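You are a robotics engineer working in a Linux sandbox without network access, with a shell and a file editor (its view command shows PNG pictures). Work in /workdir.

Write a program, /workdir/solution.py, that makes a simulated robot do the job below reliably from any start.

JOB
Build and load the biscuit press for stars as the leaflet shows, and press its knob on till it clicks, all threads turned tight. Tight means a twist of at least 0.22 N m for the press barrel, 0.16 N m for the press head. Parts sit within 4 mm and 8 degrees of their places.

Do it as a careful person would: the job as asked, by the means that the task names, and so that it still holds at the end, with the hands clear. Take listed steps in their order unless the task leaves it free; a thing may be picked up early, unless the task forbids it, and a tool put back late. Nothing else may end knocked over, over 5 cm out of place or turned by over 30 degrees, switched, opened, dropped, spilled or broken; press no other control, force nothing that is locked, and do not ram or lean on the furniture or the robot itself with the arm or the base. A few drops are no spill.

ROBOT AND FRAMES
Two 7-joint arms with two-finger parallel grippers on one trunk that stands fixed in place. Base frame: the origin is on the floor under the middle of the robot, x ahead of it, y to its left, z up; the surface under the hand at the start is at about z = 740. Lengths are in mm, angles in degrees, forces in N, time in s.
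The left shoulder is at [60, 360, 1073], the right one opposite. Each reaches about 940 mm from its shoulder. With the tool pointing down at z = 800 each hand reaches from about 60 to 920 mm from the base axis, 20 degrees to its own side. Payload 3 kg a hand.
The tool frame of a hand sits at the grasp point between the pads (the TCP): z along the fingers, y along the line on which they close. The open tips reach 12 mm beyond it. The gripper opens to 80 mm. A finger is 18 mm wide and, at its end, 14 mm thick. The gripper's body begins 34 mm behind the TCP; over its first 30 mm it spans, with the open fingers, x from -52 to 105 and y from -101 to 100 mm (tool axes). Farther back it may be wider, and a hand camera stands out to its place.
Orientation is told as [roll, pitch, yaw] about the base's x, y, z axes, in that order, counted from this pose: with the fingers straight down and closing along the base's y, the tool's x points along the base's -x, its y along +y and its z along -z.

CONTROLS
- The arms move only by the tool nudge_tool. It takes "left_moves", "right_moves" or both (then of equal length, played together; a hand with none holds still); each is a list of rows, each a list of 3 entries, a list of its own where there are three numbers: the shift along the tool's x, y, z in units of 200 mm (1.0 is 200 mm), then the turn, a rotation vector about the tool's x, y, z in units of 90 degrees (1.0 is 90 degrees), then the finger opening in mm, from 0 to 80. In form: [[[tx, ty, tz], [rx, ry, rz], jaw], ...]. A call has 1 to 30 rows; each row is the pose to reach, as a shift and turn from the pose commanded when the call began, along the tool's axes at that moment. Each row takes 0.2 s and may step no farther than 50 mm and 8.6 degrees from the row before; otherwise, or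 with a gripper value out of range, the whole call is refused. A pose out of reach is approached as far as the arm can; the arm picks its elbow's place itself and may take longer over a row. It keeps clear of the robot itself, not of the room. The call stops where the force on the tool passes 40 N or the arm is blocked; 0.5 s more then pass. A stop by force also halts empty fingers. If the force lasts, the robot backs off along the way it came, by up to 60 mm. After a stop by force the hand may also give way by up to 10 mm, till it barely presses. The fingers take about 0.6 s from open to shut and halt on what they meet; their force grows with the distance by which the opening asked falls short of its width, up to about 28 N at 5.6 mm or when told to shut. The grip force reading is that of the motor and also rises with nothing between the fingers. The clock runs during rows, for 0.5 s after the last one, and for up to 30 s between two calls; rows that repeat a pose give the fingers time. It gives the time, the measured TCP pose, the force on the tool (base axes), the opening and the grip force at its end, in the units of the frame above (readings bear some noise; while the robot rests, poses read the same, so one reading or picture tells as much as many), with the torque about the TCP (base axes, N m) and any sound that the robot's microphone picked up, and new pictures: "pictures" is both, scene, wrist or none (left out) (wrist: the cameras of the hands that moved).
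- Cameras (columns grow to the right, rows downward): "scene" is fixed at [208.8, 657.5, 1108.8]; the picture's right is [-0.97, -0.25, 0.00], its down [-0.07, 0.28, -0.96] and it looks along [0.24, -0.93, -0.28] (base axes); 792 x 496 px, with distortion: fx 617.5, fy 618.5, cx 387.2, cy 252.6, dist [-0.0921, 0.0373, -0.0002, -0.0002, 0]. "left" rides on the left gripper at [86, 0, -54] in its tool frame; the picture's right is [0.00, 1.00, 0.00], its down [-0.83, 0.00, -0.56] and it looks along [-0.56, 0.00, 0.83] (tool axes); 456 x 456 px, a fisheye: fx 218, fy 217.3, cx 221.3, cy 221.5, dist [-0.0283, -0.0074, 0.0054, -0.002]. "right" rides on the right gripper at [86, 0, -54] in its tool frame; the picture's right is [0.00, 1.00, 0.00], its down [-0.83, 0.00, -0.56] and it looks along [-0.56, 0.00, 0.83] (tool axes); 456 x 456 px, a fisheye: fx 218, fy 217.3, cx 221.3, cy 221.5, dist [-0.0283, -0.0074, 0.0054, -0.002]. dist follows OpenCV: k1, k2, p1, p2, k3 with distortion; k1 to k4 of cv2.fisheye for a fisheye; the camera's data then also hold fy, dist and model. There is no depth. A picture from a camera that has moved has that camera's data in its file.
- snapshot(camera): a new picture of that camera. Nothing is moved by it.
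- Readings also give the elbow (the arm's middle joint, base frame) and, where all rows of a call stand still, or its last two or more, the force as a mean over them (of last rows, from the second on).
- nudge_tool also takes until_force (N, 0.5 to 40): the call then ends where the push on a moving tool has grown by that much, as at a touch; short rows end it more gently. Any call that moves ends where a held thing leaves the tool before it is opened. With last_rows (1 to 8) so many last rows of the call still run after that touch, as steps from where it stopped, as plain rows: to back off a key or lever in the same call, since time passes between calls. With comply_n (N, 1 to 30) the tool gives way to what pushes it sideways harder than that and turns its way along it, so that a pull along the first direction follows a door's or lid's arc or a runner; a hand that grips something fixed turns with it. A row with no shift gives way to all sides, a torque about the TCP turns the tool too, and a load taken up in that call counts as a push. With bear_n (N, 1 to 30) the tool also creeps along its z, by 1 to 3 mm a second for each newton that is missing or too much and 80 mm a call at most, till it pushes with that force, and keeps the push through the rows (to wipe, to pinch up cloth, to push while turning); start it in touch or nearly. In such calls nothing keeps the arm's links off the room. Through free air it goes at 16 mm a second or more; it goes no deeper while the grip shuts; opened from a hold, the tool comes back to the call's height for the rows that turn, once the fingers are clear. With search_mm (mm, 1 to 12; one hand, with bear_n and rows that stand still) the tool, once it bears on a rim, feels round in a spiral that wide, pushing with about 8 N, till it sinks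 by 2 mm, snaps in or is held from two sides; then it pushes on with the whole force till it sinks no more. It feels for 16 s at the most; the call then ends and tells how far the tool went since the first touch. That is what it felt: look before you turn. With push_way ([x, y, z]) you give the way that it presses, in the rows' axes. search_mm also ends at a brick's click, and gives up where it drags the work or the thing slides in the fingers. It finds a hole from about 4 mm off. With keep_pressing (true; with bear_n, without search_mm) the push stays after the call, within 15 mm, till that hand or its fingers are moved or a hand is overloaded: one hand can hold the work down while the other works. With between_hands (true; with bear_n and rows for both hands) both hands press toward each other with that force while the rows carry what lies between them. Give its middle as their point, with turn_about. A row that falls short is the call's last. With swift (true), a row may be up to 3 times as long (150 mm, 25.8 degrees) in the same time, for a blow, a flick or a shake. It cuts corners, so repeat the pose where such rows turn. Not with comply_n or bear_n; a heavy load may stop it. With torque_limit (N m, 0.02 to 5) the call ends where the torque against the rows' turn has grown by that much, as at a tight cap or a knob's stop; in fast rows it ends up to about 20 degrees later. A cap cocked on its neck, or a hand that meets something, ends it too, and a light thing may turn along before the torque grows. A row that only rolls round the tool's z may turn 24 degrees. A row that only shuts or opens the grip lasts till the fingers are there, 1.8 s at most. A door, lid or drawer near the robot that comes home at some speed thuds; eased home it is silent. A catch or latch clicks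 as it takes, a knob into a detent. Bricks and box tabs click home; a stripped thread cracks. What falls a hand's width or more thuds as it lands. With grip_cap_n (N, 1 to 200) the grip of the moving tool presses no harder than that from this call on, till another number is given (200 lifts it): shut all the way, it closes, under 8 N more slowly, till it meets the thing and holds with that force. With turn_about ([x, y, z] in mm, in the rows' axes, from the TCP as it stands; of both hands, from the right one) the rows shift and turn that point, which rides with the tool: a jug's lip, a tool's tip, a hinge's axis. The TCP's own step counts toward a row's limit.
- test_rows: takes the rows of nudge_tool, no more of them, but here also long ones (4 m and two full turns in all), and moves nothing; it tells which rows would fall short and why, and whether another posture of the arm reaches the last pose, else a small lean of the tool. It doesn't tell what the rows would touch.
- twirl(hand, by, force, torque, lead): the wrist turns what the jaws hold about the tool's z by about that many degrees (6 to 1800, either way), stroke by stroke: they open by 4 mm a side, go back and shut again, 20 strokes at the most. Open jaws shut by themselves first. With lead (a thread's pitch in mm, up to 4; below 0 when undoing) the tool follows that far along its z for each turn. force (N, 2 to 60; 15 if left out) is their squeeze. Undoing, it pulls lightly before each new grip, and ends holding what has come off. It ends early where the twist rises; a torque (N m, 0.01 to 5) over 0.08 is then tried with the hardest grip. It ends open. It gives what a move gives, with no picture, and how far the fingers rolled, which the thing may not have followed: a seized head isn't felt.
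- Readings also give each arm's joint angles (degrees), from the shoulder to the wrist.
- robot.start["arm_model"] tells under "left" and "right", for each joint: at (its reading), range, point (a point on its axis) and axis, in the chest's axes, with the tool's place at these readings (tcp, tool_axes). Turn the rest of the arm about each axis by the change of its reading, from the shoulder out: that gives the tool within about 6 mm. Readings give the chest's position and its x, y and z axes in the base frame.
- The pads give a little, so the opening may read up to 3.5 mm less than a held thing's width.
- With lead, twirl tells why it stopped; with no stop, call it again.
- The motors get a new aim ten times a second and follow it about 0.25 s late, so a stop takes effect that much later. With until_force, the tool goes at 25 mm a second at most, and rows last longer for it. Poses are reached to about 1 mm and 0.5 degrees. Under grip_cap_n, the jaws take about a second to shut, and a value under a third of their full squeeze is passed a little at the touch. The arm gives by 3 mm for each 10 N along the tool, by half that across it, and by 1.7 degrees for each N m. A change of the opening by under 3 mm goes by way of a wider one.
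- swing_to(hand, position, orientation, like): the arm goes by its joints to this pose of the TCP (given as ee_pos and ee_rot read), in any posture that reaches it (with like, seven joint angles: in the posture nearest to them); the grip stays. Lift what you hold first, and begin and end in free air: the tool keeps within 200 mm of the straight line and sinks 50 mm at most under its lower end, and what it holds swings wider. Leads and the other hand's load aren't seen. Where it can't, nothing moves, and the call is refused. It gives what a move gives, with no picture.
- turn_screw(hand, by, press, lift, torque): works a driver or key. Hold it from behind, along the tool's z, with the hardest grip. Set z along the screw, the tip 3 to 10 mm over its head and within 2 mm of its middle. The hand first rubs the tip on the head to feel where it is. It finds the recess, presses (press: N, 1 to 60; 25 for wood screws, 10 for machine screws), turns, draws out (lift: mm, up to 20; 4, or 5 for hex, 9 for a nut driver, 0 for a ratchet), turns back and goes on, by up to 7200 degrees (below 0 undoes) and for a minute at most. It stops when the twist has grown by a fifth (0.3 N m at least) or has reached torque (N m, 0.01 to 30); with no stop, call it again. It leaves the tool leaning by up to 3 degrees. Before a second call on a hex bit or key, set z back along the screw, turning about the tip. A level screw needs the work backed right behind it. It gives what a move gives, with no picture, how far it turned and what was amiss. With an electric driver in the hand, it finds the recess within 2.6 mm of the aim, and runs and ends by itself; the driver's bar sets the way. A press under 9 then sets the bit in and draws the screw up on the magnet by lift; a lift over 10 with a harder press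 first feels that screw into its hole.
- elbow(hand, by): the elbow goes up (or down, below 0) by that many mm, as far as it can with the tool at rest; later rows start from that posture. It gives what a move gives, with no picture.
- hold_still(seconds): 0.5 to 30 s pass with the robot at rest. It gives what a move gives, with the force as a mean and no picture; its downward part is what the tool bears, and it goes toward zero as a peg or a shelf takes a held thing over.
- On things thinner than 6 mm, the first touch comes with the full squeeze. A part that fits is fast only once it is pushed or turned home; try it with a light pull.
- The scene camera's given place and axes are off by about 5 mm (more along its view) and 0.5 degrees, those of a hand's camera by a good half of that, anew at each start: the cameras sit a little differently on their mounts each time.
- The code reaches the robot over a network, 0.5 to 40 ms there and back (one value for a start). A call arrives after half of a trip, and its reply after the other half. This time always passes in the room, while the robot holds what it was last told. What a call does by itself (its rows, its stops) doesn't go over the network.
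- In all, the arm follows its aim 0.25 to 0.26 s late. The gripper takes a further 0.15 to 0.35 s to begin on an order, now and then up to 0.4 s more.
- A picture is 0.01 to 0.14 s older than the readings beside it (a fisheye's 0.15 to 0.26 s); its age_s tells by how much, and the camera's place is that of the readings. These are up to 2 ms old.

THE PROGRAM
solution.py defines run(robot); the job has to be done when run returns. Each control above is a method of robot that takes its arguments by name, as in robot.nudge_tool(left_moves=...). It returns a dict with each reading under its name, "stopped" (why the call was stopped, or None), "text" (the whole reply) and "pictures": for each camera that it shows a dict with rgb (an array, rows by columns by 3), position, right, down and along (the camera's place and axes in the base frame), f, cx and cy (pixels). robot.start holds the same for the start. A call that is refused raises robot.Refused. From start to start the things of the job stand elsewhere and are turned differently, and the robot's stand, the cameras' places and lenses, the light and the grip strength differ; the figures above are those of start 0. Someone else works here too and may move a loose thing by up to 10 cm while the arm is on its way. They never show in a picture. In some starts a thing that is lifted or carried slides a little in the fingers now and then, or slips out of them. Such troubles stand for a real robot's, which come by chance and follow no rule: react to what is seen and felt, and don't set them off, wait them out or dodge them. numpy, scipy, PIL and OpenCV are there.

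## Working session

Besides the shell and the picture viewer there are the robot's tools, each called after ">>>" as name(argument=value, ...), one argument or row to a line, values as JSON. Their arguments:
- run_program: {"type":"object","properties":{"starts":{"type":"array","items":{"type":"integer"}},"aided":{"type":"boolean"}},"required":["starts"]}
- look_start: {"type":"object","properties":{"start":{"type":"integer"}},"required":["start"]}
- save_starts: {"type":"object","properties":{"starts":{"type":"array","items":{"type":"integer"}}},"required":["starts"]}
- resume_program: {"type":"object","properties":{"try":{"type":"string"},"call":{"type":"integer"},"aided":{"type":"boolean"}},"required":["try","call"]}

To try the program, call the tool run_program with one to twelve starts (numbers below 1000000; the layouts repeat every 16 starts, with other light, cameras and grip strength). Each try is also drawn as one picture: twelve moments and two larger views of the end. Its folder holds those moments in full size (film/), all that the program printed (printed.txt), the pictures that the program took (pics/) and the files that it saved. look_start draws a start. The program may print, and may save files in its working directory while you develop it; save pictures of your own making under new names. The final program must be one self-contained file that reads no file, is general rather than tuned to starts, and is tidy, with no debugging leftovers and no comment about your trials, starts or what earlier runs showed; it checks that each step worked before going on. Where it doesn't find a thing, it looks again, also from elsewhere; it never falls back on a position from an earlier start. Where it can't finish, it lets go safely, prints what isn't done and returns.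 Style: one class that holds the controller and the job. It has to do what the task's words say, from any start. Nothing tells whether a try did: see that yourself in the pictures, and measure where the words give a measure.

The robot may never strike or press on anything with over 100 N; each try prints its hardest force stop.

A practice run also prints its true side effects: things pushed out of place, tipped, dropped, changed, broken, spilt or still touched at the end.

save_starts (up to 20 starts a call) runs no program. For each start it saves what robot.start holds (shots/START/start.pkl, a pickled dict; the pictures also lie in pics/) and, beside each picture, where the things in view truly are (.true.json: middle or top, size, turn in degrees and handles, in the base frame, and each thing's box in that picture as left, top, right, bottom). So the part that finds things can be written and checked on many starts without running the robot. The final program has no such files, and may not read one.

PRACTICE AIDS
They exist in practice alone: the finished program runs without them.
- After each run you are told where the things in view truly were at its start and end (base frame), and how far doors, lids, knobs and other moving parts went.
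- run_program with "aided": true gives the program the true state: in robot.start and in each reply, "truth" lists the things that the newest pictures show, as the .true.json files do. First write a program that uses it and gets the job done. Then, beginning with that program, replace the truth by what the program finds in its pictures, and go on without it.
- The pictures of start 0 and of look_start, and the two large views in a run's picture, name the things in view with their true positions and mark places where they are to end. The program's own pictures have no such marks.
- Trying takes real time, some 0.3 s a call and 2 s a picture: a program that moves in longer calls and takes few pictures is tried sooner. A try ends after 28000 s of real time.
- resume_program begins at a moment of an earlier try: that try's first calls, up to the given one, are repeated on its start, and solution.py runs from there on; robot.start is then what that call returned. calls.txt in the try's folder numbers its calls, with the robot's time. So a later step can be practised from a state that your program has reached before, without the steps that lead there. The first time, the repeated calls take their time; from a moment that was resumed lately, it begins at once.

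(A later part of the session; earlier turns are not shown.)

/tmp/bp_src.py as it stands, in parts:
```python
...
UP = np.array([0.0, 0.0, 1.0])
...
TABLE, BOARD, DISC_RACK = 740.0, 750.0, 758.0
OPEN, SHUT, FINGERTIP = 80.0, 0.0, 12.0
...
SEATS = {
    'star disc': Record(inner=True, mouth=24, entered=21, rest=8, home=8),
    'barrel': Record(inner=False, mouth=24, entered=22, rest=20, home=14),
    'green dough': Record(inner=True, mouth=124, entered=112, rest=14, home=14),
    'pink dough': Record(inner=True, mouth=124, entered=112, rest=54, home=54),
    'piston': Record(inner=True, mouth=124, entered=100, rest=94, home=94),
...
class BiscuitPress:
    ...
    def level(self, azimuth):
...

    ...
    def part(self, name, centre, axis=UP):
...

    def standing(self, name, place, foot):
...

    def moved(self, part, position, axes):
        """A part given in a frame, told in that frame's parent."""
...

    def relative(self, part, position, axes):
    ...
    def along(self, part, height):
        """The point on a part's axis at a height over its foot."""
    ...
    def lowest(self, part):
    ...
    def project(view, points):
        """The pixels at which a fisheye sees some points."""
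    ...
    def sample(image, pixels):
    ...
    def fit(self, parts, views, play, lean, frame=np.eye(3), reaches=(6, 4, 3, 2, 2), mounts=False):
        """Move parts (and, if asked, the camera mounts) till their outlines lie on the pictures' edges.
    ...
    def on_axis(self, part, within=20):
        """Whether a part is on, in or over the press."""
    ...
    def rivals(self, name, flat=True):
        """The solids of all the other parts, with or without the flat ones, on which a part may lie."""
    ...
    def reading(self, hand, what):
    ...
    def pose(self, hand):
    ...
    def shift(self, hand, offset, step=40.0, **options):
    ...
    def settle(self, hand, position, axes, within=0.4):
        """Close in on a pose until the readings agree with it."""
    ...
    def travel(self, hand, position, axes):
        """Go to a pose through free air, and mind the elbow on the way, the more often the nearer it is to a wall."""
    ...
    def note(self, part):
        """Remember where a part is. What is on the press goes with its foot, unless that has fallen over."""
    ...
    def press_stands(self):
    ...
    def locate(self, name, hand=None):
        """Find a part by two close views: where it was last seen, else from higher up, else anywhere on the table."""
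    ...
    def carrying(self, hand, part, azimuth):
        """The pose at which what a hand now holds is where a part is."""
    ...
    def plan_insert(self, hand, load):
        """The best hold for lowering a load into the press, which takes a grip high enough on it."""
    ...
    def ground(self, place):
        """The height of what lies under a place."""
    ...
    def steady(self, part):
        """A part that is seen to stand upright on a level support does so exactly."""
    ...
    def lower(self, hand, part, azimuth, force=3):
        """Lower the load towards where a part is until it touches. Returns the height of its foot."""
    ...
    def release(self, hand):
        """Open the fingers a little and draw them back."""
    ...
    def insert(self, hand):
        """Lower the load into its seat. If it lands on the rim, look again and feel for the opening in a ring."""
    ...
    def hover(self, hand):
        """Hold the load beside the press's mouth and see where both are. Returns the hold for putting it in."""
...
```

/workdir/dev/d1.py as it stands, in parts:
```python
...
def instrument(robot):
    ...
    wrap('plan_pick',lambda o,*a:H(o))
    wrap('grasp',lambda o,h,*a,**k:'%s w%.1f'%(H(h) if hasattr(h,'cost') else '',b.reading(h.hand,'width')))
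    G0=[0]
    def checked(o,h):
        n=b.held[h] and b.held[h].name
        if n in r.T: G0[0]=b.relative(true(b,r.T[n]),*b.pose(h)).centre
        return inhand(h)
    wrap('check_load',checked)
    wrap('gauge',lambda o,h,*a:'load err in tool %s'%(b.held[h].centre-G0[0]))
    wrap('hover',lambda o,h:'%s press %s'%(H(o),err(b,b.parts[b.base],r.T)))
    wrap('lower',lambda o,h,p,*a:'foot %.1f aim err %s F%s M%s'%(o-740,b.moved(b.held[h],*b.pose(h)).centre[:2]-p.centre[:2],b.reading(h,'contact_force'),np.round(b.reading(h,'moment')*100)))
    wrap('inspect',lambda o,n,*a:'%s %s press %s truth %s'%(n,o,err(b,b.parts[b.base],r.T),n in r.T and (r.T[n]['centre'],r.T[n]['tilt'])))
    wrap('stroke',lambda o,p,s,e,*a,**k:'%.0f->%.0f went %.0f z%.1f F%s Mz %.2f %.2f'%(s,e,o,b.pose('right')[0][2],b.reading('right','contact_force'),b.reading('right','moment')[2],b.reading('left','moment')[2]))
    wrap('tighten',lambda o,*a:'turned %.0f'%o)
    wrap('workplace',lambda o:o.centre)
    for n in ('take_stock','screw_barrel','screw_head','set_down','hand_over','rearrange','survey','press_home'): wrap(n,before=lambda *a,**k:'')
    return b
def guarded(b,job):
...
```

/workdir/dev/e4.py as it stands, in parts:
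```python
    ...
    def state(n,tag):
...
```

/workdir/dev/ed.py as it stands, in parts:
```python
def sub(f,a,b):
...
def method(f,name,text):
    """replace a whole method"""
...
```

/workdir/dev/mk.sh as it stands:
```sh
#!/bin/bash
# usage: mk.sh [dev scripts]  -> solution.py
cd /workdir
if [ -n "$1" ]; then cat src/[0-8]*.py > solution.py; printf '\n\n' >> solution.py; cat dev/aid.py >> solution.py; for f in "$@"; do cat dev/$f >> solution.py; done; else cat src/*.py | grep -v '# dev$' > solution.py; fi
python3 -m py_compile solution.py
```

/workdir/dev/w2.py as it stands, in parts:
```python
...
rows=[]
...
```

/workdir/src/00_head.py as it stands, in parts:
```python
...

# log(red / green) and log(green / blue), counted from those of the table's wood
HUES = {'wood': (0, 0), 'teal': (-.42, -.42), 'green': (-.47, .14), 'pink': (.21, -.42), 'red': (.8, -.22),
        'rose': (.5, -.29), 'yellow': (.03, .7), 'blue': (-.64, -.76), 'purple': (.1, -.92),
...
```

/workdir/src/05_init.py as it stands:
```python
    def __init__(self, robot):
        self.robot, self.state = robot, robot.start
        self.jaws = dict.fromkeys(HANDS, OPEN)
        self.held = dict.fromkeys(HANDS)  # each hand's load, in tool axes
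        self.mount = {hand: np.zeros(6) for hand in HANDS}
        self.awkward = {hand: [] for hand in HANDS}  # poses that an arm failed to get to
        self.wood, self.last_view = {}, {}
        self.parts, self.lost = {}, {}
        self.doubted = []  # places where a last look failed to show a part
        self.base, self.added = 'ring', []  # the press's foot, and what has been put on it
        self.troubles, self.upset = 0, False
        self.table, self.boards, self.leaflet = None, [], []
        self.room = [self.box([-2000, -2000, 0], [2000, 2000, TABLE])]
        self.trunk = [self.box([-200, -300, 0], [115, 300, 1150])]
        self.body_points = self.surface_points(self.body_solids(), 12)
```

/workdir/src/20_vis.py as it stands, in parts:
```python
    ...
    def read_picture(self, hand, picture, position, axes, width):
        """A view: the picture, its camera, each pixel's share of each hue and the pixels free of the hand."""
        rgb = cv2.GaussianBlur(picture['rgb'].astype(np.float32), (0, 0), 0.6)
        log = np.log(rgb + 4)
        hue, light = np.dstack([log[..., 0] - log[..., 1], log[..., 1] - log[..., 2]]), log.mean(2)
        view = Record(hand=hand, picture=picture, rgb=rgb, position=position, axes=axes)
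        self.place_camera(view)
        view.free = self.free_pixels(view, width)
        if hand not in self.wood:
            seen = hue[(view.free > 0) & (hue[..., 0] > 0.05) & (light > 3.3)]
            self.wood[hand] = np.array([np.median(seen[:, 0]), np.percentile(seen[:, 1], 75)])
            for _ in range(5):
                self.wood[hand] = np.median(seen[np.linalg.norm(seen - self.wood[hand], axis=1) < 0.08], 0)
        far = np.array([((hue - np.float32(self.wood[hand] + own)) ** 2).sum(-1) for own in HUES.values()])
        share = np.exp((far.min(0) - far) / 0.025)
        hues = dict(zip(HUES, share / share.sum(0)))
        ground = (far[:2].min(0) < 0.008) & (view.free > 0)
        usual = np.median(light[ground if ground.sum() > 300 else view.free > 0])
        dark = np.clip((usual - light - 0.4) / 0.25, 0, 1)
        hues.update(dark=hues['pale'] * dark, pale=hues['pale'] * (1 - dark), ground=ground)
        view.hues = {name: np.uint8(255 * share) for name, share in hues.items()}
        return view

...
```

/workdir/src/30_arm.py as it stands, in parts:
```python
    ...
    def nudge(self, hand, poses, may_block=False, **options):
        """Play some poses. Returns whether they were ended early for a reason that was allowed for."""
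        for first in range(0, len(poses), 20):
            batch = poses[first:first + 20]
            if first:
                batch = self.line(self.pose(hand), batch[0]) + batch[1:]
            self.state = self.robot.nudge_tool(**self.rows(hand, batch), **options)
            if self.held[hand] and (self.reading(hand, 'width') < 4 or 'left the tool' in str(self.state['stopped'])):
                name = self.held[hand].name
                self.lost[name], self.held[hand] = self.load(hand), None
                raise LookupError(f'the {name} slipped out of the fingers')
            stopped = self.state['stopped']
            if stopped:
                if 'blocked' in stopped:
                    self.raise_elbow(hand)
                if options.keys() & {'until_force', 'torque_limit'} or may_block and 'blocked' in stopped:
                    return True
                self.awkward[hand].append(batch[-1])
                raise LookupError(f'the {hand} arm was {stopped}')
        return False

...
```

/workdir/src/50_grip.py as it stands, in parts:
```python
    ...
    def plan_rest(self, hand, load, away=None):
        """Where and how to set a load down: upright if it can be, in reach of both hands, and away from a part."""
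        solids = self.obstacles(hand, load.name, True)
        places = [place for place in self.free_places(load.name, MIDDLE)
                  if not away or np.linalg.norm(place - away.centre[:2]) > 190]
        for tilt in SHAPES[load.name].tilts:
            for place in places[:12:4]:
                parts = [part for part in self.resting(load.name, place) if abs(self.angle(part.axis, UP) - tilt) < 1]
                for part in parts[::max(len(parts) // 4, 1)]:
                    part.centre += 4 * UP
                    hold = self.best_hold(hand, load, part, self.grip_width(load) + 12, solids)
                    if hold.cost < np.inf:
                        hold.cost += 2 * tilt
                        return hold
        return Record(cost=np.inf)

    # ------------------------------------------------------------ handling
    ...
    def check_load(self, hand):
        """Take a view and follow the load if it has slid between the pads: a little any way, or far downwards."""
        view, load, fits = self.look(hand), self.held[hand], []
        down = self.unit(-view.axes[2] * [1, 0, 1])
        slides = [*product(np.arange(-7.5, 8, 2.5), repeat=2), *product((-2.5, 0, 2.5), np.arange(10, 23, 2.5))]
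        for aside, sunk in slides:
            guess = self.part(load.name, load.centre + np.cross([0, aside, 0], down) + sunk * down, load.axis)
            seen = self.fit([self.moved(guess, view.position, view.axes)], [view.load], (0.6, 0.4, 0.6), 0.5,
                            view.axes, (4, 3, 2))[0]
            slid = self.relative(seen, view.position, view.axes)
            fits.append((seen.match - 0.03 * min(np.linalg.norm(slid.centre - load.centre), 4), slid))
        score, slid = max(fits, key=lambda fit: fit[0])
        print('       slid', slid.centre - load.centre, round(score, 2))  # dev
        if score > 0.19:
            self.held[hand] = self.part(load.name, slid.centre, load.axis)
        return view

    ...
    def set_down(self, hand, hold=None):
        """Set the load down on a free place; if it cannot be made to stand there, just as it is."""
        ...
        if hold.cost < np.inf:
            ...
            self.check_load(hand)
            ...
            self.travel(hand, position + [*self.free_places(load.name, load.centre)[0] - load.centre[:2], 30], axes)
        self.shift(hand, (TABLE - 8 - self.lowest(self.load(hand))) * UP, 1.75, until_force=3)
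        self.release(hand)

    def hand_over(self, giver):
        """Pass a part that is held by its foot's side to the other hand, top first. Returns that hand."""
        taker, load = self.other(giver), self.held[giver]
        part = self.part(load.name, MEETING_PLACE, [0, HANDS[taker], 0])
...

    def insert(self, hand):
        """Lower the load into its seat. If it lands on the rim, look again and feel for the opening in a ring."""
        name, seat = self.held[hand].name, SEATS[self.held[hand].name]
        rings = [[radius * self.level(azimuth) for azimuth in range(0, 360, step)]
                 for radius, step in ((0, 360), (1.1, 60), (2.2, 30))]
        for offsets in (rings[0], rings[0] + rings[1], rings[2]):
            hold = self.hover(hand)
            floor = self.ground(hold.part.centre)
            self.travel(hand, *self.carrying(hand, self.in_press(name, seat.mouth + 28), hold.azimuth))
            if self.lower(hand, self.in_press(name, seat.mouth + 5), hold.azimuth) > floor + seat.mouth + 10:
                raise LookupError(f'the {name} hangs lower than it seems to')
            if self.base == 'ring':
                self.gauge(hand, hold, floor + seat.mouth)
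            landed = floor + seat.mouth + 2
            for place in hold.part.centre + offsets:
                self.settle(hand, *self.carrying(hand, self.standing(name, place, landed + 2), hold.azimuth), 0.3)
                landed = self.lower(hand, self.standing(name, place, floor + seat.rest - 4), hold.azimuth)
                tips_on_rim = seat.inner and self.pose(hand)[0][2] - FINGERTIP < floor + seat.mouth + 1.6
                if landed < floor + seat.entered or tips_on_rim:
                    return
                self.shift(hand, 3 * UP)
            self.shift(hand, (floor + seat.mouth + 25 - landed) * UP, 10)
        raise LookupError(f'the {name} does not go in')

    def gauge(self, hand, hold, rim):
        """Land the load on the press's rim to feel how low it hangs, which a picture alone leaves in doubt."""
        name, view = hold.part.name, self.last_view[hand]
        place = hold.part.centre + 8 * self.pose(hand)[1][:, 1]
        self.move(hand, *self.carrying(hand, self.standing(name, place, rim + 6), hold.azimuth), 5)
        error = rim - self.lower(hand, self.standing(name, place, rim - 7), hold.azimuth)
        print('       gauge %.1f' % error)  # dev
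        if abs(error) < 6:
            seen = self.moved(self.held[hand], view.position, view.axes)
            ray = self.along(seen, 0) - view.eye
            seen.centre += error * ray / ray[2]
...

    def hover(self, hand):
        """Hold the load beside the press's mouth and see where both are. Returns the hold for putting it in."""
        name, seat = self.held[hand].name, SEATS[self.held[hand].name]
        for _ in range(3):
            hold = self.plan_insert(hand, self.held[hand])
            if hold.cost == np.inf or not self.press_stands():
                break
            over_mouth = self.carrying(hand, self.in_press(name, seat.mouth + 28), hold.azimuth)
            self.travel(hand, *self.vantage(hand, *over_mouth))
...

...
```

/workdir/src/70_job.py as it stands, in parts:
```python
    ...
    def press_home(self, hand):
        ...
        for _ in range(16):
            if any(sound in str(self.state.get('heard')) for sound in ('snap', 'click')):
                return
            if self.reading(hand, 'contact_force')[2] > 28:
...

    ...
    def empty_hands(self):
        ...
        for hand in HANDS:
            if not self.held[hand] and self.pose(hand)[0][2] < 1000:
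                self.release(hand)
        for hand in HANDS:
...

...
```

View /tmp/o.png

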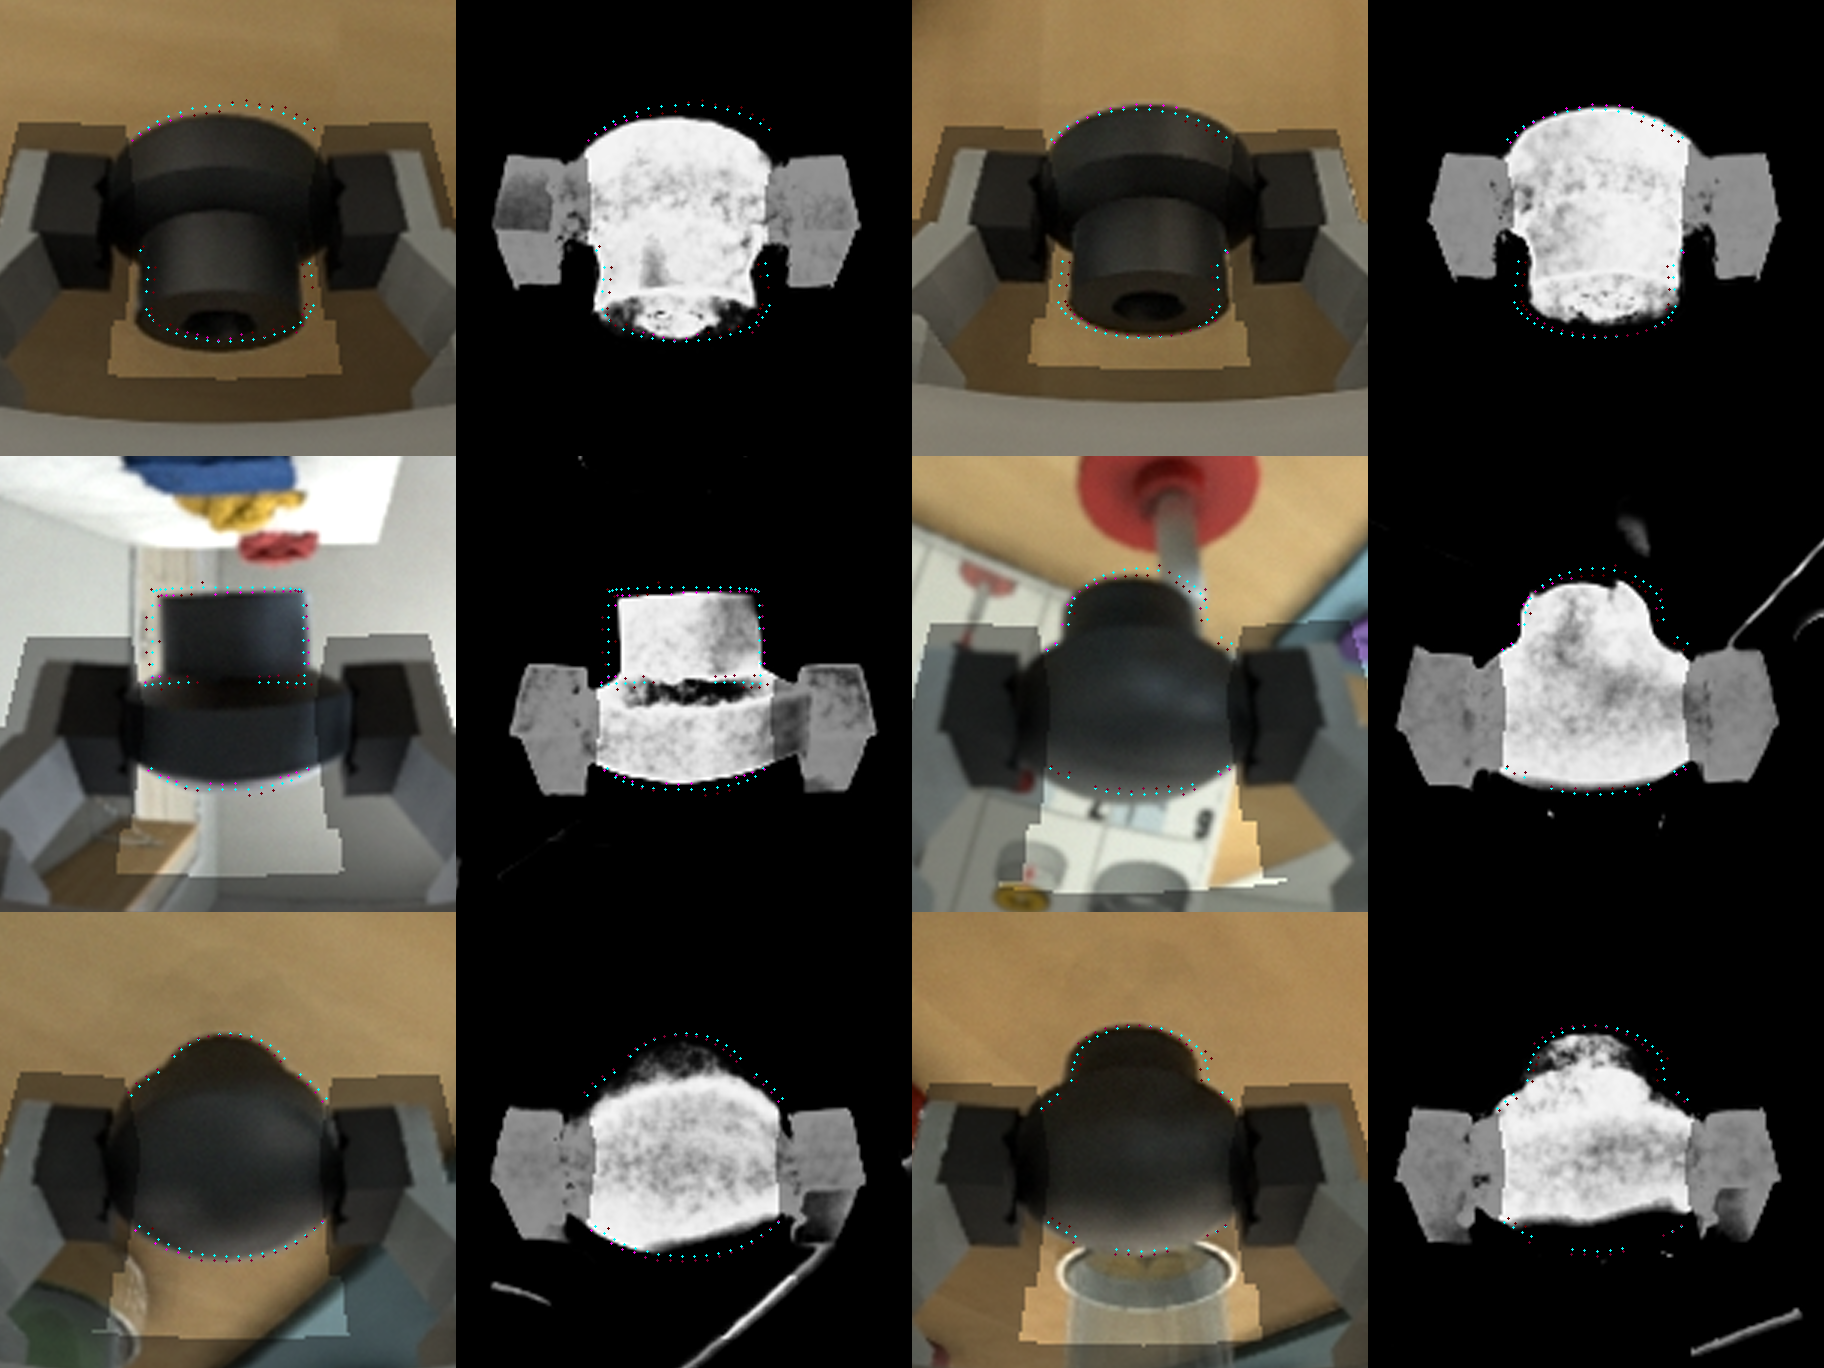

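```bash
cd /workdir/dev; cat ed.py; cat > e.py <<'E'
from ed import *
sub('20_vis',"""            seen = hue[(view.free > 0) & (hue[..., 0] > 0.05) & (light > 3.3)]
            self.wood[hand] = np.array([np.median(seen[:, 0]), np.percentile(seen[:, 1], 75)])
""","""            housing = position + np.array(list(product([19], range(-24, 25, 3), range(-50, -38)))) @ axes.T
            self.wood[hand] = np.median(self.sample(hue, self.project(view, housing)), 0) + WOOD
            seen = hue[(view.free > 0) & (light > 3.3)]
""")
sub('00_head',"""# log(red / green) and log(green / blue), counted from those of the table's wood
""","""# log(red / green) and log(green / blue): the table's wood counted from the hand's housing, the rest from the wood
WOOD = np.array([0.21, 0.36])
""")
sub('05_init',"self.troubles, self.upset = 0, False","self.troubles, self.upset, self.clicked = 0, False, False")
sub('30_arm',"""            self.state = self.robot.nudge_tool(**self.rows(hand, batch), **options)
""","""            self.state = self.robot.nudge_tool(**self.rows(hand, batch), **options)
            self.clicked |= any(sound in str(self.state.get('heard')) for sound in ('snap', 'click'))
""")
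sub('70_job',"""            if any(sound in str(self.state.get('heard')) for sound in ('snap', 'click')):
""","""            if self.clicked:
""")
sub('50_grip','''"""Take a view and follow the load if it has slid between the pads: a little any way, or far downwards."""''','''"""Take a view and follow the load if it has slid between the pads: a little aside, or far downwards."""''')
sub('50_grip',"""        slides = [*product(np.arange(-7.5, 8, 2.5), repeat=2), *product((-2.5, 0, 2.5), np.arange(10, 23, 2.5))]
        for aside, sunk in slides:
""","""        for aside, sunk in [*product(np.arange(-7.5, 8, 2.5), np.arange(-2.5, 8, 2.5)),
                            *product((-2.5, 0, 2.5), np.arange(10, 23, 2.5))]:
""")
method('50_grip','insert','''    def insert(self, hand):
        """Lower the load into its seat. If it lands on the rim, look again and feel for the opening in a ring."""
        name, seat, self.clicked = self.held[hand].name, SEATS[self.held[hand].name], False
        rings = [[radius * self.level(azimuth) for azimuth in range(0, 360, step)]
                 for radius, step in ((0, 360), (1.1, 60), (2.2, 30))]
        for tries, offsets in enumerate((rings[0], rings[0] + rings[1], rings[2])):
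            hold = self.hover(hand, 1 if tries else 3)
            floor = self.ground(hold.part.centre)
            self.approach(hand, hold, floor + seat.mouth)
            landed = floor + seat.mouth + 2
            for place in hold.part.centre + offsets:
                self.settle(hand, *self.carrying(hand, self.standing(name, place, landed + 2), hold.azimuth), 0.3)
                landed = self.lower(hand, self.standing(name, place, floor + seat.rest - 4), hold.azimuth)
                tips_on_rim = seat.inner and self.pose(hand)[0][2] - FINGERTIP < floor + seat.mouth + 1.6
                if landed < floor + seat.entered or tips_on_rim or name == 'knob' and self.clicked:
                    return
                self.shift(hand, 3 * UP)
            if self.joined(hand):
                return
            self.shift(hand, (floor + seat.mouth + 25 - self.lowest(self.load(hand))) * UP, 10)
        raise LookupError(f'the {name} does not go in')

    def joined(self, hand):
        """Whether the load has taken hold of the filled press, as its weight tells. If so, the press is put back."""
        if self.held[hand].name not in ('head', 'knob') or not self.on_axis(self.load(hand)):
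            return False
        self.shift(hand, 8 * UP, 4)
        self.state = self.robot.hold_still(seconds=20)
        print('       weight', self.reading(hand, 'contact_force'))  # dev
        heavy = self.reading(hand, 'contact_force')[2] < -1.7
        if heavy:
            self.shift(hand, -16 * UP, 1.5, until_force=3)
        return heavy
''')
method('50_grip','gauge','''    def approach(self, hand, hold, rim):
        """Bring the load down to just over the press's mouth.

        On the ring it lands a little aside, to feel how low it hangs, which a picture alone leaves in doubt.
        """
        name, view, gauging = hold.part.name, self.last_view[hand], self.base == 'ring'
        place = hold.part.centre + 8 * gauging * self.carrying(hand, hold.part, hold.azimuth)[1][:, 1]
        self.travel(hand, *self.carrying(hand, self.standing(name, place, rim + 28), hold.azimuth))
        error = rim - self.lower(hand, self.standing(name, place, rim + (-9 if gauging else 5)), hold.azimuth)
        print('       gauge %.1f' % error)  # dev
        if error < -10:
            raise LookupError(f'the {name} hangs lower than it seems to')
        if gauging and error < 8:
            seen = self.moved(self.held[hand], view.position, view.axes)
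            ray = self.along(seen, 0) - view.eye
            seen.centre += error * ray / ray[2]
            seen = self.fit([seen], [view.load], (0.7, 0.7, 0.01), 0.01, reaches=(4, 3, 2))[0]
            self.held[hand] = self.relative(seen, view.position, view.axes)
        if gauging:
            self.shift(hand, (rim + 4 - self.lowest(self.load(hand))) * UP)
''')
sub('50_grip',"def hover(self, hand):","def hover(self, hand, looks):")
sub('50_grip',"""        for _ in range(3):
            hold = self.plan_insert(hand, self.held[hand])
            if hold.cost == np.inf or not self.press_stands():
                break
""","""        for again in range(looks):
            if again:
                self.note(self.steady(self.locate(self.base, hand)[0]))
            hold = self.plan_insert(hand, self.held[hand])
            if hold.cost == np.inf or not self.press_stands():
                break
""")
sub('50_grip',"""                return hold
            self.note(self.steady(self.locate(self.base, hand)[0]))
""","""                return hold
""")
sub('50_grip',"""1.75, until_force=3)
        self.release(hand)
""","""1.75, until_force=3)
        load = self.load(hand)
        if load.name == 'barrel' and load.axis[2] > 0.95 and self.lowest(load) > TABLE + SEATS['barrel'].home:
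            self.parts['ring'] = self.standing('ring', load.centre, TABLE)  # it has come along
        self.release(hand)
""")
sub('70_job',"""            if not self.held[hand] and self.pose(hand)[0][2] < 1000:
""","""            if self.joined(hand) if self.held[hand] else self.pose(hand)[0][2] < 1000:
""")
E
python3 e.py; sed -i "s/wrap('gauge',/wrap('approach',/; s/wrap('hover',lambda o,h:/wrap('hover',lambda o,h,*a:/" d1.py; grep -n "gauge\|hover" d[2-5].py; cat d3.py; python3 w2.py
```

```text
def sub(f,a,b):
    f='/workdir/'+(f if '/' in f else 'src/'+f); s=open(f).read(); assert s.count(a)>=1,(f,a); open(f,'w').write(s.replace(a,b))
def method(f,name,text):
    """replace a whole method"""
    import re
    f='/workdir/src/'+f; s=open(f).read()
    m=re.search(r'(    @staticmethod\n)?    def '+name+r'\(.*?(?=\n    def |\n    @static|\n    # ---|\Z)',s,re.S); assert m,name
    open(f,'w').write(s[:m.start()]+text.lstrip('\n').rstrip()+'\n'+s[m.end():] if text.strip() else s[:m.start()]+s[m.end()+1:])
d4.py:5:    todo={}; travel=b.travel; hover=b.hover; armed=[False]
d4.py:6:    def hovering(hand):
d4.py:8:        try: return hover(hand)
d4.py:21:    b.travel=dropping; b.hover=hovering
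d4.py:27:        hand=b.fetch(name); b.hover(hand); b.set_down(hand)
d4.py:35:            if name=='barrel' and not full: ok=b.attempt(lambda:(b.troubles>5 and 1/0,print('add BARREL'),(h:=b.fetch(name)),b.hover(h),b.set_down(h)))
CAP=2600
def run(robot):
    """practice only: let carried parts fall on purpose, to exercise the recovery"""
    b=instrument(robot); rng=np.random.default_rng(int(abs(sum(robot.start['left_ee_pos'])*1000+sum(robot.start['left_contact_force'])*100)))
    todo={n for n in ('star disc','barrel','body','green dough','pink dough','piston','head','knob') if rng.random()<{'star disc':.3,'body':.25,'green dough':.3,'pink dough':.3}.get(n,.6)}
    travel=b.travel
    def dropping(hand,position,axes):
        if b.held[hand] and b.held[hand].name in todo and not b.held[b.other(hand)]:
            name=b.held[hand].name; todo.discard(name)
            poses=b.route(hand,(np.array(position,float),axes)); k=int(rng.integers(1,max(min(len(poses)-1,15),2)))
            rows=b.rows(hand,b.line(b.pose(hand),poses[0])+poses[1:k+2]); w=min(float(b.reading(hand,'width'))+14,80)
            for r in rows[hand+'_moves'][-3:]: r[2]=w
            b.state=b.robot.nudge_tool(**rows); b.lost[name],b.held[hand]=b.load(hand),None
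            b.set_jaws(hand,w); b.set_jaws(hand,SHUT); print('   DROP',name,b.lost[name].centre)
            raise LookupError(f'the {name} was let fall')
        travel(hand,position,axes)
    b.travel=dropping
    guarded(b,b.work)
wood [[0.06 0.11 0.14 0.2  0.24 0.27 0.29]
 [0.26 0.31 0.34 0.41 0.45 0.47 0.89]]
palm [[-0.18 -0.1  -0.06 -0.    0.03  0.06  0.08]
 [-0.07 -0.05 -0.02  0.05  0.09  0.11  0.12]]
diff [[0.18 0.19 0.2  0.21 0.22 0.23 0.24]
 [0.33 0.34 0.34 0.36 0.38 0.39 0.93]]
(304, 'left', array([0.06, 0.89], dtype=float32), array([-0.18, -0.04], dtype=float32))Traceback (most recent call last):
  File "/workdir/dev/e.py", line 2, in <module>
    sub('20_vis',"""            seen = hue[(view.free > 0) & (hue[..., 0] > 0.05) & (light > 3.3)]
    ~~~^^^^^^^^^^^^^^^^^^^^^^^^^^^^^^^^^^^^^^^^^^^^^^^^^^^^^^^^^^^^^^^^^^^^^^^^^^^^^^^^^^^^^^^^^^^
                self.wood[hand] = np.array([np.median(seen[:, 0]), np.percentile(seen[:, 1], 75)])
                ^^^^^^^^^^^^^^^^^^^^^^^^^^^^^^^^^^^^^^^^^^^^^^^^^^^^^^^^^^^^^^^^^^^^^^^^^^^^^^^^^^
    ...<2 lines>...
                seen = hue[(view.free > 0) & (light > 3.3)]
                ^^^^^^^^^^^^^^^^^^^^^^^^^^^^^^^^^^^^^^^^^^^
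    """)
    ^^^^
  File "/workdir/dev/ed.py", line 2, in sub
    f='/workdir/'+(f if '/' in f else 'src/'+f); s=open(f).read(); assert s.count(a)>=1,(f,a); open(f,'w').write(s.replace(a,b))
                                                   ~~~~^^^
FileNotFoundError: [Errno 2] No such file or directory: '/workdir/src/20_vis'
```

```bash
cd /workdir/dev; python3 - <<'E'
import re
s=open('e.py').read()
s=re.sub(r"(sub|method)\('(\d\d_[a-z]+)'",r"\1('\2.py'",s)
s=s.replace("self.hover(hand, 1 if tries else 3)","self.hover(hand, 1 if tries and not seat.inner else 3)")
s=s.replace("""        place = hold.part.centre + 8 * gauging * self.carrying(hand, hold.part, hold.azimuth)[1][:, 1]
""","""        aside = 8 * gauging * self.carrying(hand, hold.part, hold.azimuth)[1][:, 1]
        place = max(hold.part.centre + [aside, -aside], key=partial(self.distance, self.rivals(self.base)))
""")
open('e.py','w').write(s)
E
python3 e.py; python3 w2.py; grep -n -A14 'def distance' ../src/10_geo.py; cat > d6.py <<'E'
def run(robot):
    """practice only: misjudge a landing on purpose, so that the press comes along"""
    b=instrument(robot); lower=b.lower; todo={'barrel','head','knob'}
    def wrong(hand,part,*a,**k):
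        h=lower(hand,part,*a,**k); n=part.name
        if n in todo and h<740+SEATS[n].entered and not (n=='barrel' and h>762):
            todo.discard(n); b.clicked=False; print('   MISJUDGE',n); return h+7
        return h
    b.lower=wrong
    guarded(b,b.work)
E
./mk.sh d1.py d6.py
```

```text
wood [[0.02 0.11 0.14 0.2  0.24 0.27 0.29]
 [0.26 0.31 0.34 0.41 0.45 0.47 0.48]]
palm [[-0.18 -0.1  -0.06 -0.    0.03  0.06  0.08]
 [-0.07 -0.05 -0.02  0.05  0.09  0.11  0.12]]
diff [[0.18 0.19 0.2  0.21 0.22 0.23 0.24]
 [0.33 0.34 0.34 0.36 0.38 0.39 0.4 ]]
68:    def distance(solids, points):
69-        """The signed distance of each point from the nearest solid."""
70-        nearest = np.full(points.shape[:-1], 1e4)
71-        for centre, frame, size, edge in solids:
72-            q = np.abs((points - centre) @ frame)
73-            if len(size) == 2:
74-                q = np.stack([np.hypot(q[..., 0], q[..., 1]), q[..., 2]], -1)
75-            q = q - size + edge
76-            nearest = np.minimum(nearest, np.linalg.norm(np.maximum(q, 0), axis=-1) + np.minimum(q.max(-1), 0) - edge)
77-        return nearest
78-
```

>>> run_program(
  starts=[304,307],
  aided=true,
)

```text
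start 304: the program ran to its end; ended at 1216 s after 632 calls; force stops 13, the hardest at 56 N; side effects: none; picture: runs/048_start304/film.png
truly, at the start (base frame, mm): nose ring middle [560.0, -15.0, 752.0], turned -135.0 degrees; star disc middle [389.0, 113.0, 761.0], turned 89.0 degrees; chilled green dough middle [353.0, -66.0, 760.0], turned -157.0 degrees; chilled pink dough middle [566.0, -98.0, 760.0], turned 84.0 degrees; press piston middle [427.0, -403.0, 798.0], turned -54.0 degrees; press barrel middle [628.0, -392.0, 795.0], turned -143.0 degrees; press head middle [441.0, -196.0, 753.0], turned -172.0 degrees; press knob middle [601.0, -174.0, 755.0], turned -96.0 degrees; cross disc middle [479.0, 112.0, 761.0], turned 89.0 degrees; parts board middle [480.0, -335.0, 745.0], turned -90.0 degrees; disc board middle [480.0, 154.0, 749.0], turned -91.0 degrees; bar disc middle [569.0, 111.0, 761.0], turned 89.0 degrees
truly, at the end (base frame, mm): nose ring middle [588.0, -251.0, 779.0], turned -164.0 degrees; star disc middle [587.0, -252.0, 780.0], turned 8.0 degrees; chilled green dough middle [583.0, -228.0, 775.0], turned 7.0 degrees; chilled pink dough middle [573.0, -184.0, 771.0], turned 18.0 degrees; press piston middle [557.0, -115.0, 765.0], turned -162.0 degrees; press barrel middle [576.0, -196.0, 774.0], turned -165.0 degrees; press head middle [563.0, -141.0, 769.0], turned 18.0 degrees; press knob middle [566.0, -35.0, 755.0], turned 29.0 degrees; parts board middle [480.0, -335.0, 745.0], turned -90.0 degrees; press leaflet middle [775.0, -92.0, 873.0], turned -91.0 degrees
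DONE
Trying again: the barrel cannot be lined up with the press
Trying again: the knob cannot be lined up with the press
Trying again: the right arm was stopped in row 10 (right hand): the force on the tool pass
Trying again: the right arm was stopped in row 10 (right hand): the force on the tool pass
Trying again: the left arm was stopped in row 7 (left hand): the force on the tool passed
Trying again

start 307: the program ran to its end; ended at 1262 s after 633 calls; force stops 7, the hardest at 56 N; side effects: none; picture: runs/048_start307/film.png
truly, at the start (base frame, mm): nose ring middle [578.0, -29.0, 752.0], turned -163.0 degrees; star disc middle [391.0, 208.0, 761.0], turned 89.0 degrees; chilled green dough middle [536.0, 94.0, 760.0], turned 37.0 degrees; chilled pink dough middle [564.0, 390.0, 760.0], turned 98.0 degrees; press piston middle [417.0, -109.0, 788.0], turned 29.0 degrees; press barrel middle [598.0, -275.0, 805.0], turned 11.0 degrees; press head middle [449.0, -222.0, 763.0], turned 142.0 degrees; press knob middle [587.0, -76.0, 761.0], turned -167.0 degrees; parts board middle [488.0, -238.0, 745.0], turned -87.0 degrees; cross disc middle [481.0, 206.0, 761.0], turned 89.0 degrees; bar disc middle [571.0, 204.0, 761.0], turned 89.0 degrees; disc board middle [481.0, 248.0, 749.0], turned -91.0 degrees; press leaflet middle [767.0, 112.0, 873.0], turned -83.0 degrees
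truly, at the end (base frame, mm): nose ring middle [792.0, -124.0, 769.0], turned -99.0 degrees; star disc middle [793.0, -124.0, 769.0], turned -99.0 degrees; chilled green dough middle [770.0, -120.0, 767.0], turned -99.0 degrees; chilled pink dough middle [730.0, -114.0, 767.0], turned -99.0 degrees; press piston middle [655.0, -102.0, 767.0], turned -102.0 degrees; press barrel middle [735.0, -115.0, 769.0], turned 81.0 degrees; press head middle [680.0, -106.0, 769.0], turned 81.0 degrees; press knob middle [605.0, -93.0, 763.0], turned 78.0 degrees; parts board middle [486.0, -253.0, 745.0], turned -91.0 degrees; disc board middle [481.0, 249.0, 749.0], turned -91.0 degrees; cross disc middle [480.0, 207.0, 761.0], turned 89.0 degrees
DONE
Trying again: the barrel cannot be lined up with the press
Trying again: the knob does not click
Trying again: the right arm was stopped in row 4 (right hand): the force on the tool passe
Trying again: the right arm was stopped in row 3 (right hand): the force on the tool passe
Trying again: the knob is no longer where it was
Trying again: the right arm was stopped in row 11 (right hand): the forc
```

```bash
cd /workdir; cp dev/final_042.py solution.py; for s in 304 307; do echo == $s; grep -A22 'add BARREL' runs/048_start$s/log.txt | cut -c1-170 | head -34; echo ...; grep -A14 'add HEAD' runs/048_start$s/log.txt | cut -c1-170; echo ...; awk '/add KNOB/{f=1} f' runs/048_start$s/log.txt | cut -c1-190 | head -36; done
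```

```text
== 304
  93   170 add BARREL
  97   177   locate barrel [ 629.5 -392.   794.6] m0.60 [ 1.5 -0.  -0.4] t0/0
  97   177   plan_pick right c7 az180 slant0 w72
 102   191   grasp right c7 az180 slant0 w72 w49.1
       slid [-0.5 -0.2 -0.2] 0.38
 106   198   check_load load [ 1.  -0.4  0.5] t0/1
       sight ring [-0.4 -0.2  0. ] 0.57
 106   198   hover right c0 az210 slant0 w62 press [ 1.1 -0.   0. ] t0/0
 108   205   lower foot 24.4 aim err [-0.3  0.2] F[-1.3  0.4  0. ] M[-1.  3.  2.]
       gauge -0.4
 109   206   approach load err in tool [-1.  -0.7 -0.1]
 115   211   lower foot 20.2 aim err [-0.2  0.7] F[-0.3  0.3  0. ] M[ 1. -6. -3.]
   MISJUDGE barrel
       slid [-0.  -0.1 10.2] 0.16
 119   215   check_load load [ 1.8  0.2 -0.3] t0/0
       sight ring [ 0.1  0.7 -0. ] 0.03
Trying again: the barrel cannot be lined up with the press
 119   215 set_down 
       slid [ 0.3 -0.2 -0.2] 0.2
 121   219   check_load load [1.2 0.4 0.3] t0/1
 127   226 add BARREL
       sight ring [-0.3 -1.1  0. ] 0.34
       on top [-0.8 -1. ] 5.4 3 0.42
 131   231   inspect barrel True press [ 0.8 -0.4  0. ] t0/0 truth ([459.0, -1.0, 815.0], 0)
 131   231 screw_barrel 
 142   246   grasp  w49.0
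 144   250   stroke 332->202 went 130 z858.3 F[ 0.9 -0.2  4.5] Mz -0.02 -0.03
 153   266   stroke 332->202 went 129 z857.0 F[ 1.8 -1.5  9.5] Mz 0.06 -0.01
 163   282   stroke 332->202 went 130 z855.8 F[ 1.  -1.8  7. ] Mz 0.01 0.00
 173   299   stroke 332->202 went 130 z855.2 F[0.8 0.8 9.2] Mz 0.02 0.03
 183   315   stroke 332->202 went 130 z854.2 F[2.2 0.7 5.9] Mz 0.06 -0.01
 192   330   stroke 332->202 went 130 z852.5 F[ 1.4 -1.4 10.7] Mz 0.06 0.01
 193   331   workplace [459.8  -1.4 802. ]
       slid [ 2.1  0.  -1.2] 0.38
...
 337   575 add HEAD
 342   584   locate head [ 442.3 -196.1  752.9] m0.68 [ 1.3 -0.1 -0.1] t1/0
 342   584   plan_pick right c94 az290 slant45 w80
 353   612   grasp right c94 az290 slant45 w80 w56.3
       slid [-1.2 -0.8 -0.9] 0.54
 357   621   check_load load [ 1.1  0.2 -0.4] t0/0
       sight body [-0.1  0.7  0. ] 0.49
 357   621   hover right c22 az220 slant45 w70 press [0.6 0.1 0. ] t0/0
 359   627   lower foot 197.0 aim err [-0.2 -0.6] F[-0.3 -0.3  0.3] M[-1. -1.  1.]
       gauge -6.0
 359   627   approach load err in tool [-1.  -0.5 -0.4]
 367   643   lower foot 117.9 aim err [-0.   0.4] F[-0.4  0.7 -0.3] M[-8. -2. -2.]
   MISJUDGE head
       weight [ 0.6  0.1 -0.7]
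       slid [-0.2 -0.   0.1] 0.61
...
 489   873 add KNOB
 493   879   locate knob [ 602.6 -174.   754.9] m0.55 [ 1.6 -0.  -0.1] t2/0
 493   879   plan_pick right c20 az220 slant0 w58
 502   913   grasp right c20 az220 slant0 w58 w34.8
       slid [-0.2 -0.3 -0.2] 0.27
 505   918   check_load load [0.5 0.3 0.2] t0/0
       sight head [-0.  -0.1 -0. ] 0.6
 505   918   hover right c2 az220 slant0 w48 press [ 1.3 -0.3  0. ] t0/0
 507   925   lower foot 193.9 aim err [ 1.2 -0.7] F[ 0.3  0.1 -0.2] M[ 4.  3. -1.]
       gauge -2.9
 507   925   approach load err in tool [-0.6 -0.1 -0.2]
   !! 513 heard: snap
 513   931   lower foot 179.2 aim err [-0.   0.1] F[ 0.3  0.3 -1.2] M[ 1. -2. -2.]
   MISJUDGE knob
       weight [0.5 0.6 0.1]
       slid [ 0.  -0.2  0. ] 0.26
 519   957   check_load load [0.9 0.1 0.3] t0/0
       sight head [0.6 2.2 0. ] 0.12
       sight body [ 1.1  1.4 -0. ] 0.12
Trying again: the knob cannot be lined up with the press
 519   957 set_down 
   !! 520 short right 70 1 [562.5 -36.5 942.8] [-0.1, -1.1, 20.1] [12.3, 17.9, 21.4, 116.5, -9.5, 46.1, 19.1] stopped in row 10 (right hand): the force on the tool passed its limit at 42 N (
Trying again: the right arm was stopped in row 10 (right hand): the force on the tool passed its limit at 42 N (the readings are from after the stop); the commanded pose is now the measured 
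 521   963 set_down 
   !! 522 short right 95 25 [ 565.3 -217.8  943.9] [-1.2, -0.5, 57.9] [2.2, 5.9, 13.6, 132.2, -3.0, 41.0, -40.0] stopped in row 10 (right hand): the force on the tool passed its limit at 50 
Trying again: the right arm was stopped in row 10 (right hand): the force on the tool passed its limit at 50 N (the readings are from after the stop); the commanded pose is now the measured 
 523   969 set_down 
       slid [ 0. -0.  0.] 0.01
 526   975   check_load load [ -1.5   8.2 -24.9] t1/73
 534   983 add KNOB
 539   993   locate knob [557.4 -42.7 759.5] m0.39 [ 1.4 -0.7  0.5] t96/97
 539   993   plan_pick left c120 az110 slant105 w58
 551  1024   grasp left c120 az110 slant105 w58 w34.3
       slid [-0.  0. -0.] 0.05
 556  1036   check_load load [1.2 1.8 0.1] t0/21
       sight head [ 1.   3.9 -0. ] 0.16
== 307
  85   165 add BARREL
  89   172   locate barrel [ 598.8 -273.6  804.6] m0.53 [ 0.8  1.4 -0.4] t1/0
  89   172   plan_pick right c7 az190 slant0 w72
  98   189   grasp right c7 az190 slant0 w72 w49.9
       slid [-0.3  0.5 -0.4] 0.28
 102   195   check_load load [1.1 0.7 0.7] t0/0
       sight ring [-0.9  0.2  0. ] 0.47
 102   195   hover right c0 az210 slant0 w62 press [-0.7  1.9  0. ] t0/0
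 104   202   lower foot 24.7 aim err [-0.3 -1. ] F[ 0.8 -0.6  0.1] M[ 2. -2.  0.]
       gauge -0.7
 105   203   approach load err in tool [-1.6  0.7 -0. ]
 111   208   lower foot 19.9 aim err [ 0.4 -0.2] F[-0.2 -0.5 -0.4] M[-1.  0.  2.]
   MISJUDGE barrel
       slid [-0.2  0.1  9.9] 0.07
 115   213   check_load load [0.8 2.1 0. ] t0/0
       sight ring [ 0.4 -0.9  0. ] 0.05
Trying again: the barrel cannot be lined up with the press
 115   213 set_down 
       slid [ 0.3 -0.1  0.1] 0.2
 117   216   check_load load [-0.3  1.5 -0.4] t0/0
 122   223 add BARREL
       sight ring [-1.  -1.1  0. ] 0.31
       on top [-0.7 -1. ] 5.8 3 0.48
 126   228   inspect barrel True press [-0.4  0.8  0. ] t0/0 truth ([460.0, -2.0, 815.0], 0)
 126   228 screw_barrel 
 136   242   grasp  w49.5
 139   248   stroke 332->202 went 130 z857.7 F[0.4 0.  8.7] Mz -0.02 0.01
 148   263   stroke 332->202 went 130 z856.3 F[1.6 0.  6. ] Mz 0.02 -0.02
 156   278   stroke 332->202 went 130 z855.8 F[ 1.9 -0.1  6.9] Mz 0.03 -0.01
 164   293   stroke 332->202 went 130 z854.8 F[ 1.3 -0.4  7.6] Mz -0.02 0.05
 173   309   stroke 332->202 went 130 z853.7 F[ 0.9 -0.3  7.8] Mz -0.05 -0.02
 182   325   stroke 332->202 went 130 z853.3 F[2.1 0.4 8.4] Mz 0.03 -0.02
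 183   326   workplace [459.6  -1.2 802. ]
       slid [ 0.  -0.9 -0.7] 0.41
...
 324   590 add HEAD
 329   599   locate head [ 449.5 -220.7  763. ] m0.72 [0.5 1.3 0. ] t1/0
 329   599   plan_pick right c67 az200 slant45 w80
 338   629   grasp right c67 az200 slant45 w80 w57.2
       slid [-0.3  1.3  0. ] 0.6
 342   637   check_load load [-0.5  1.3 -0.8] t0/0
       sight body [-0.1  0.4  0. ] 0.44
 342   637   hover right c26 az220 slant44 w70 press [0.1 1.4 0. ] t0/0
 344   643   lower foot 196.5 aim err [0.2 0.1] F[-0.2 -0.3  0. ] M[ 1. -3.  2.]
       gauge -5.5
 344   643   approach load err in tool [-0.9  1.3  0.3]
 352   659   lower foot 118.0 aim err [ 0.3 -0.2] F[ 0.   0.4 -0.4] M[0. 1. 2.]
   MISJUDGE head
       weight [ 0.2 -0.1 -0.5]
       slid [-0.4  0.3 -0.2] 0.66
...
 484   904 add KNOB
 488   909   locate knob [584.2 -60.5 755.8] m0.49 [0.2 1.5 0.8] t179/180
 488   909   plan_pick none
 488   909 rearrange 
 488   909   plan_pick right c74 az110 slant180 w58
 495   945   grasp right c74 az110 slant180 w58 w35.1
 496   946 hand_over 
   !! 497 short right 42 23 [525.9  -6.1 910.6] [55.6, -25.1, 14.9] [-44.4, 60.1, 74.5, 135.9, 17.8, 4.1, -37.6] stopped in row 11 (right hand): the arm was blocked; the commanded pose is no
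       slid [0.1 0.7 2.3] 0.51
 500   955   check_load load [0.7 1.8 1.4] t90/90
 510   972   grasp left c10 az90 slant0 w80 w34.6
 514   979 set_down 
       slid [ 2.7 -0.   0.4] 0.1
 519   991   check_load load [ 0.8 -1.   1.8] t0/1
 532  1014   locate knob [585.5  -1.8 755.3] m0.56 [0.5 1.2 0.3] t0/0
 532  1014   plan_pick right c20 az220 slant0 w58
 540  1049   grasp right c20 az220 slant0 w58 w35.2
       slid [-0.2  0.2 -0.2] 0.12
 543  1055   check_load load [ 0.8  0.4 -0. ] t0/0
       sight head [-0.3  0.  -0. ] 0.68
 543  1055   hover right c2 az220 slant0 w48 press [-0.2  1.9  0. ] t0/0
 545  1061   lower foot 196.6 aim err [ 1.3 -0. ] F[-1.1  0.1 -0.6] M[ 0. -2.  2.]
       gauge -5.6
 545  1061   approach load err in tool [-0.8 -0.2  0. ]
   !! 549 heard: snap
 549  1066   lower foot 178.9 aim err [ 0.2 -0.4] F[ 0.6  0.1 -0.7] M[-5. -2. -1.]
   MISJUDGE knob
 549  1066 press_home 
Trying again: the knob does not click
       weight [ 0.7 -0.1 12.9]
 562  1100 set_down 
   !! 564 short right 135 1 [583.5   2.  938.6] [-0.6, -0.4, 39.8] [-2.0, 29.7, 41.0, 106.2, -24.8, 52.7, 10.7] stopped in row 4 (right hand): the force on the tool passed its limit at 46 N 
Trying again: the right arm was stopped in row 4 (right hand): the force on the tool passed its limit at 46 N (the readings are from after the stop); the commanded pose is now the measured o
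 566  1108 set_down 
   !! 568 short right 81 5 [578.9   6.8 884.2] [-4.1, -2.3, -41.1] [8.0, 34.3, 31.2, 103.6, -25.7, 52.8, 93.2] stopped in row 3 (right hand): the force on the tool passed its limit at 48 N (
Trying again: the right arm was stopped in row 3 (right hand): the force on the tool passed its limit at 48 N (the readings are from after the stop); the commanded pose is now the measured o
```

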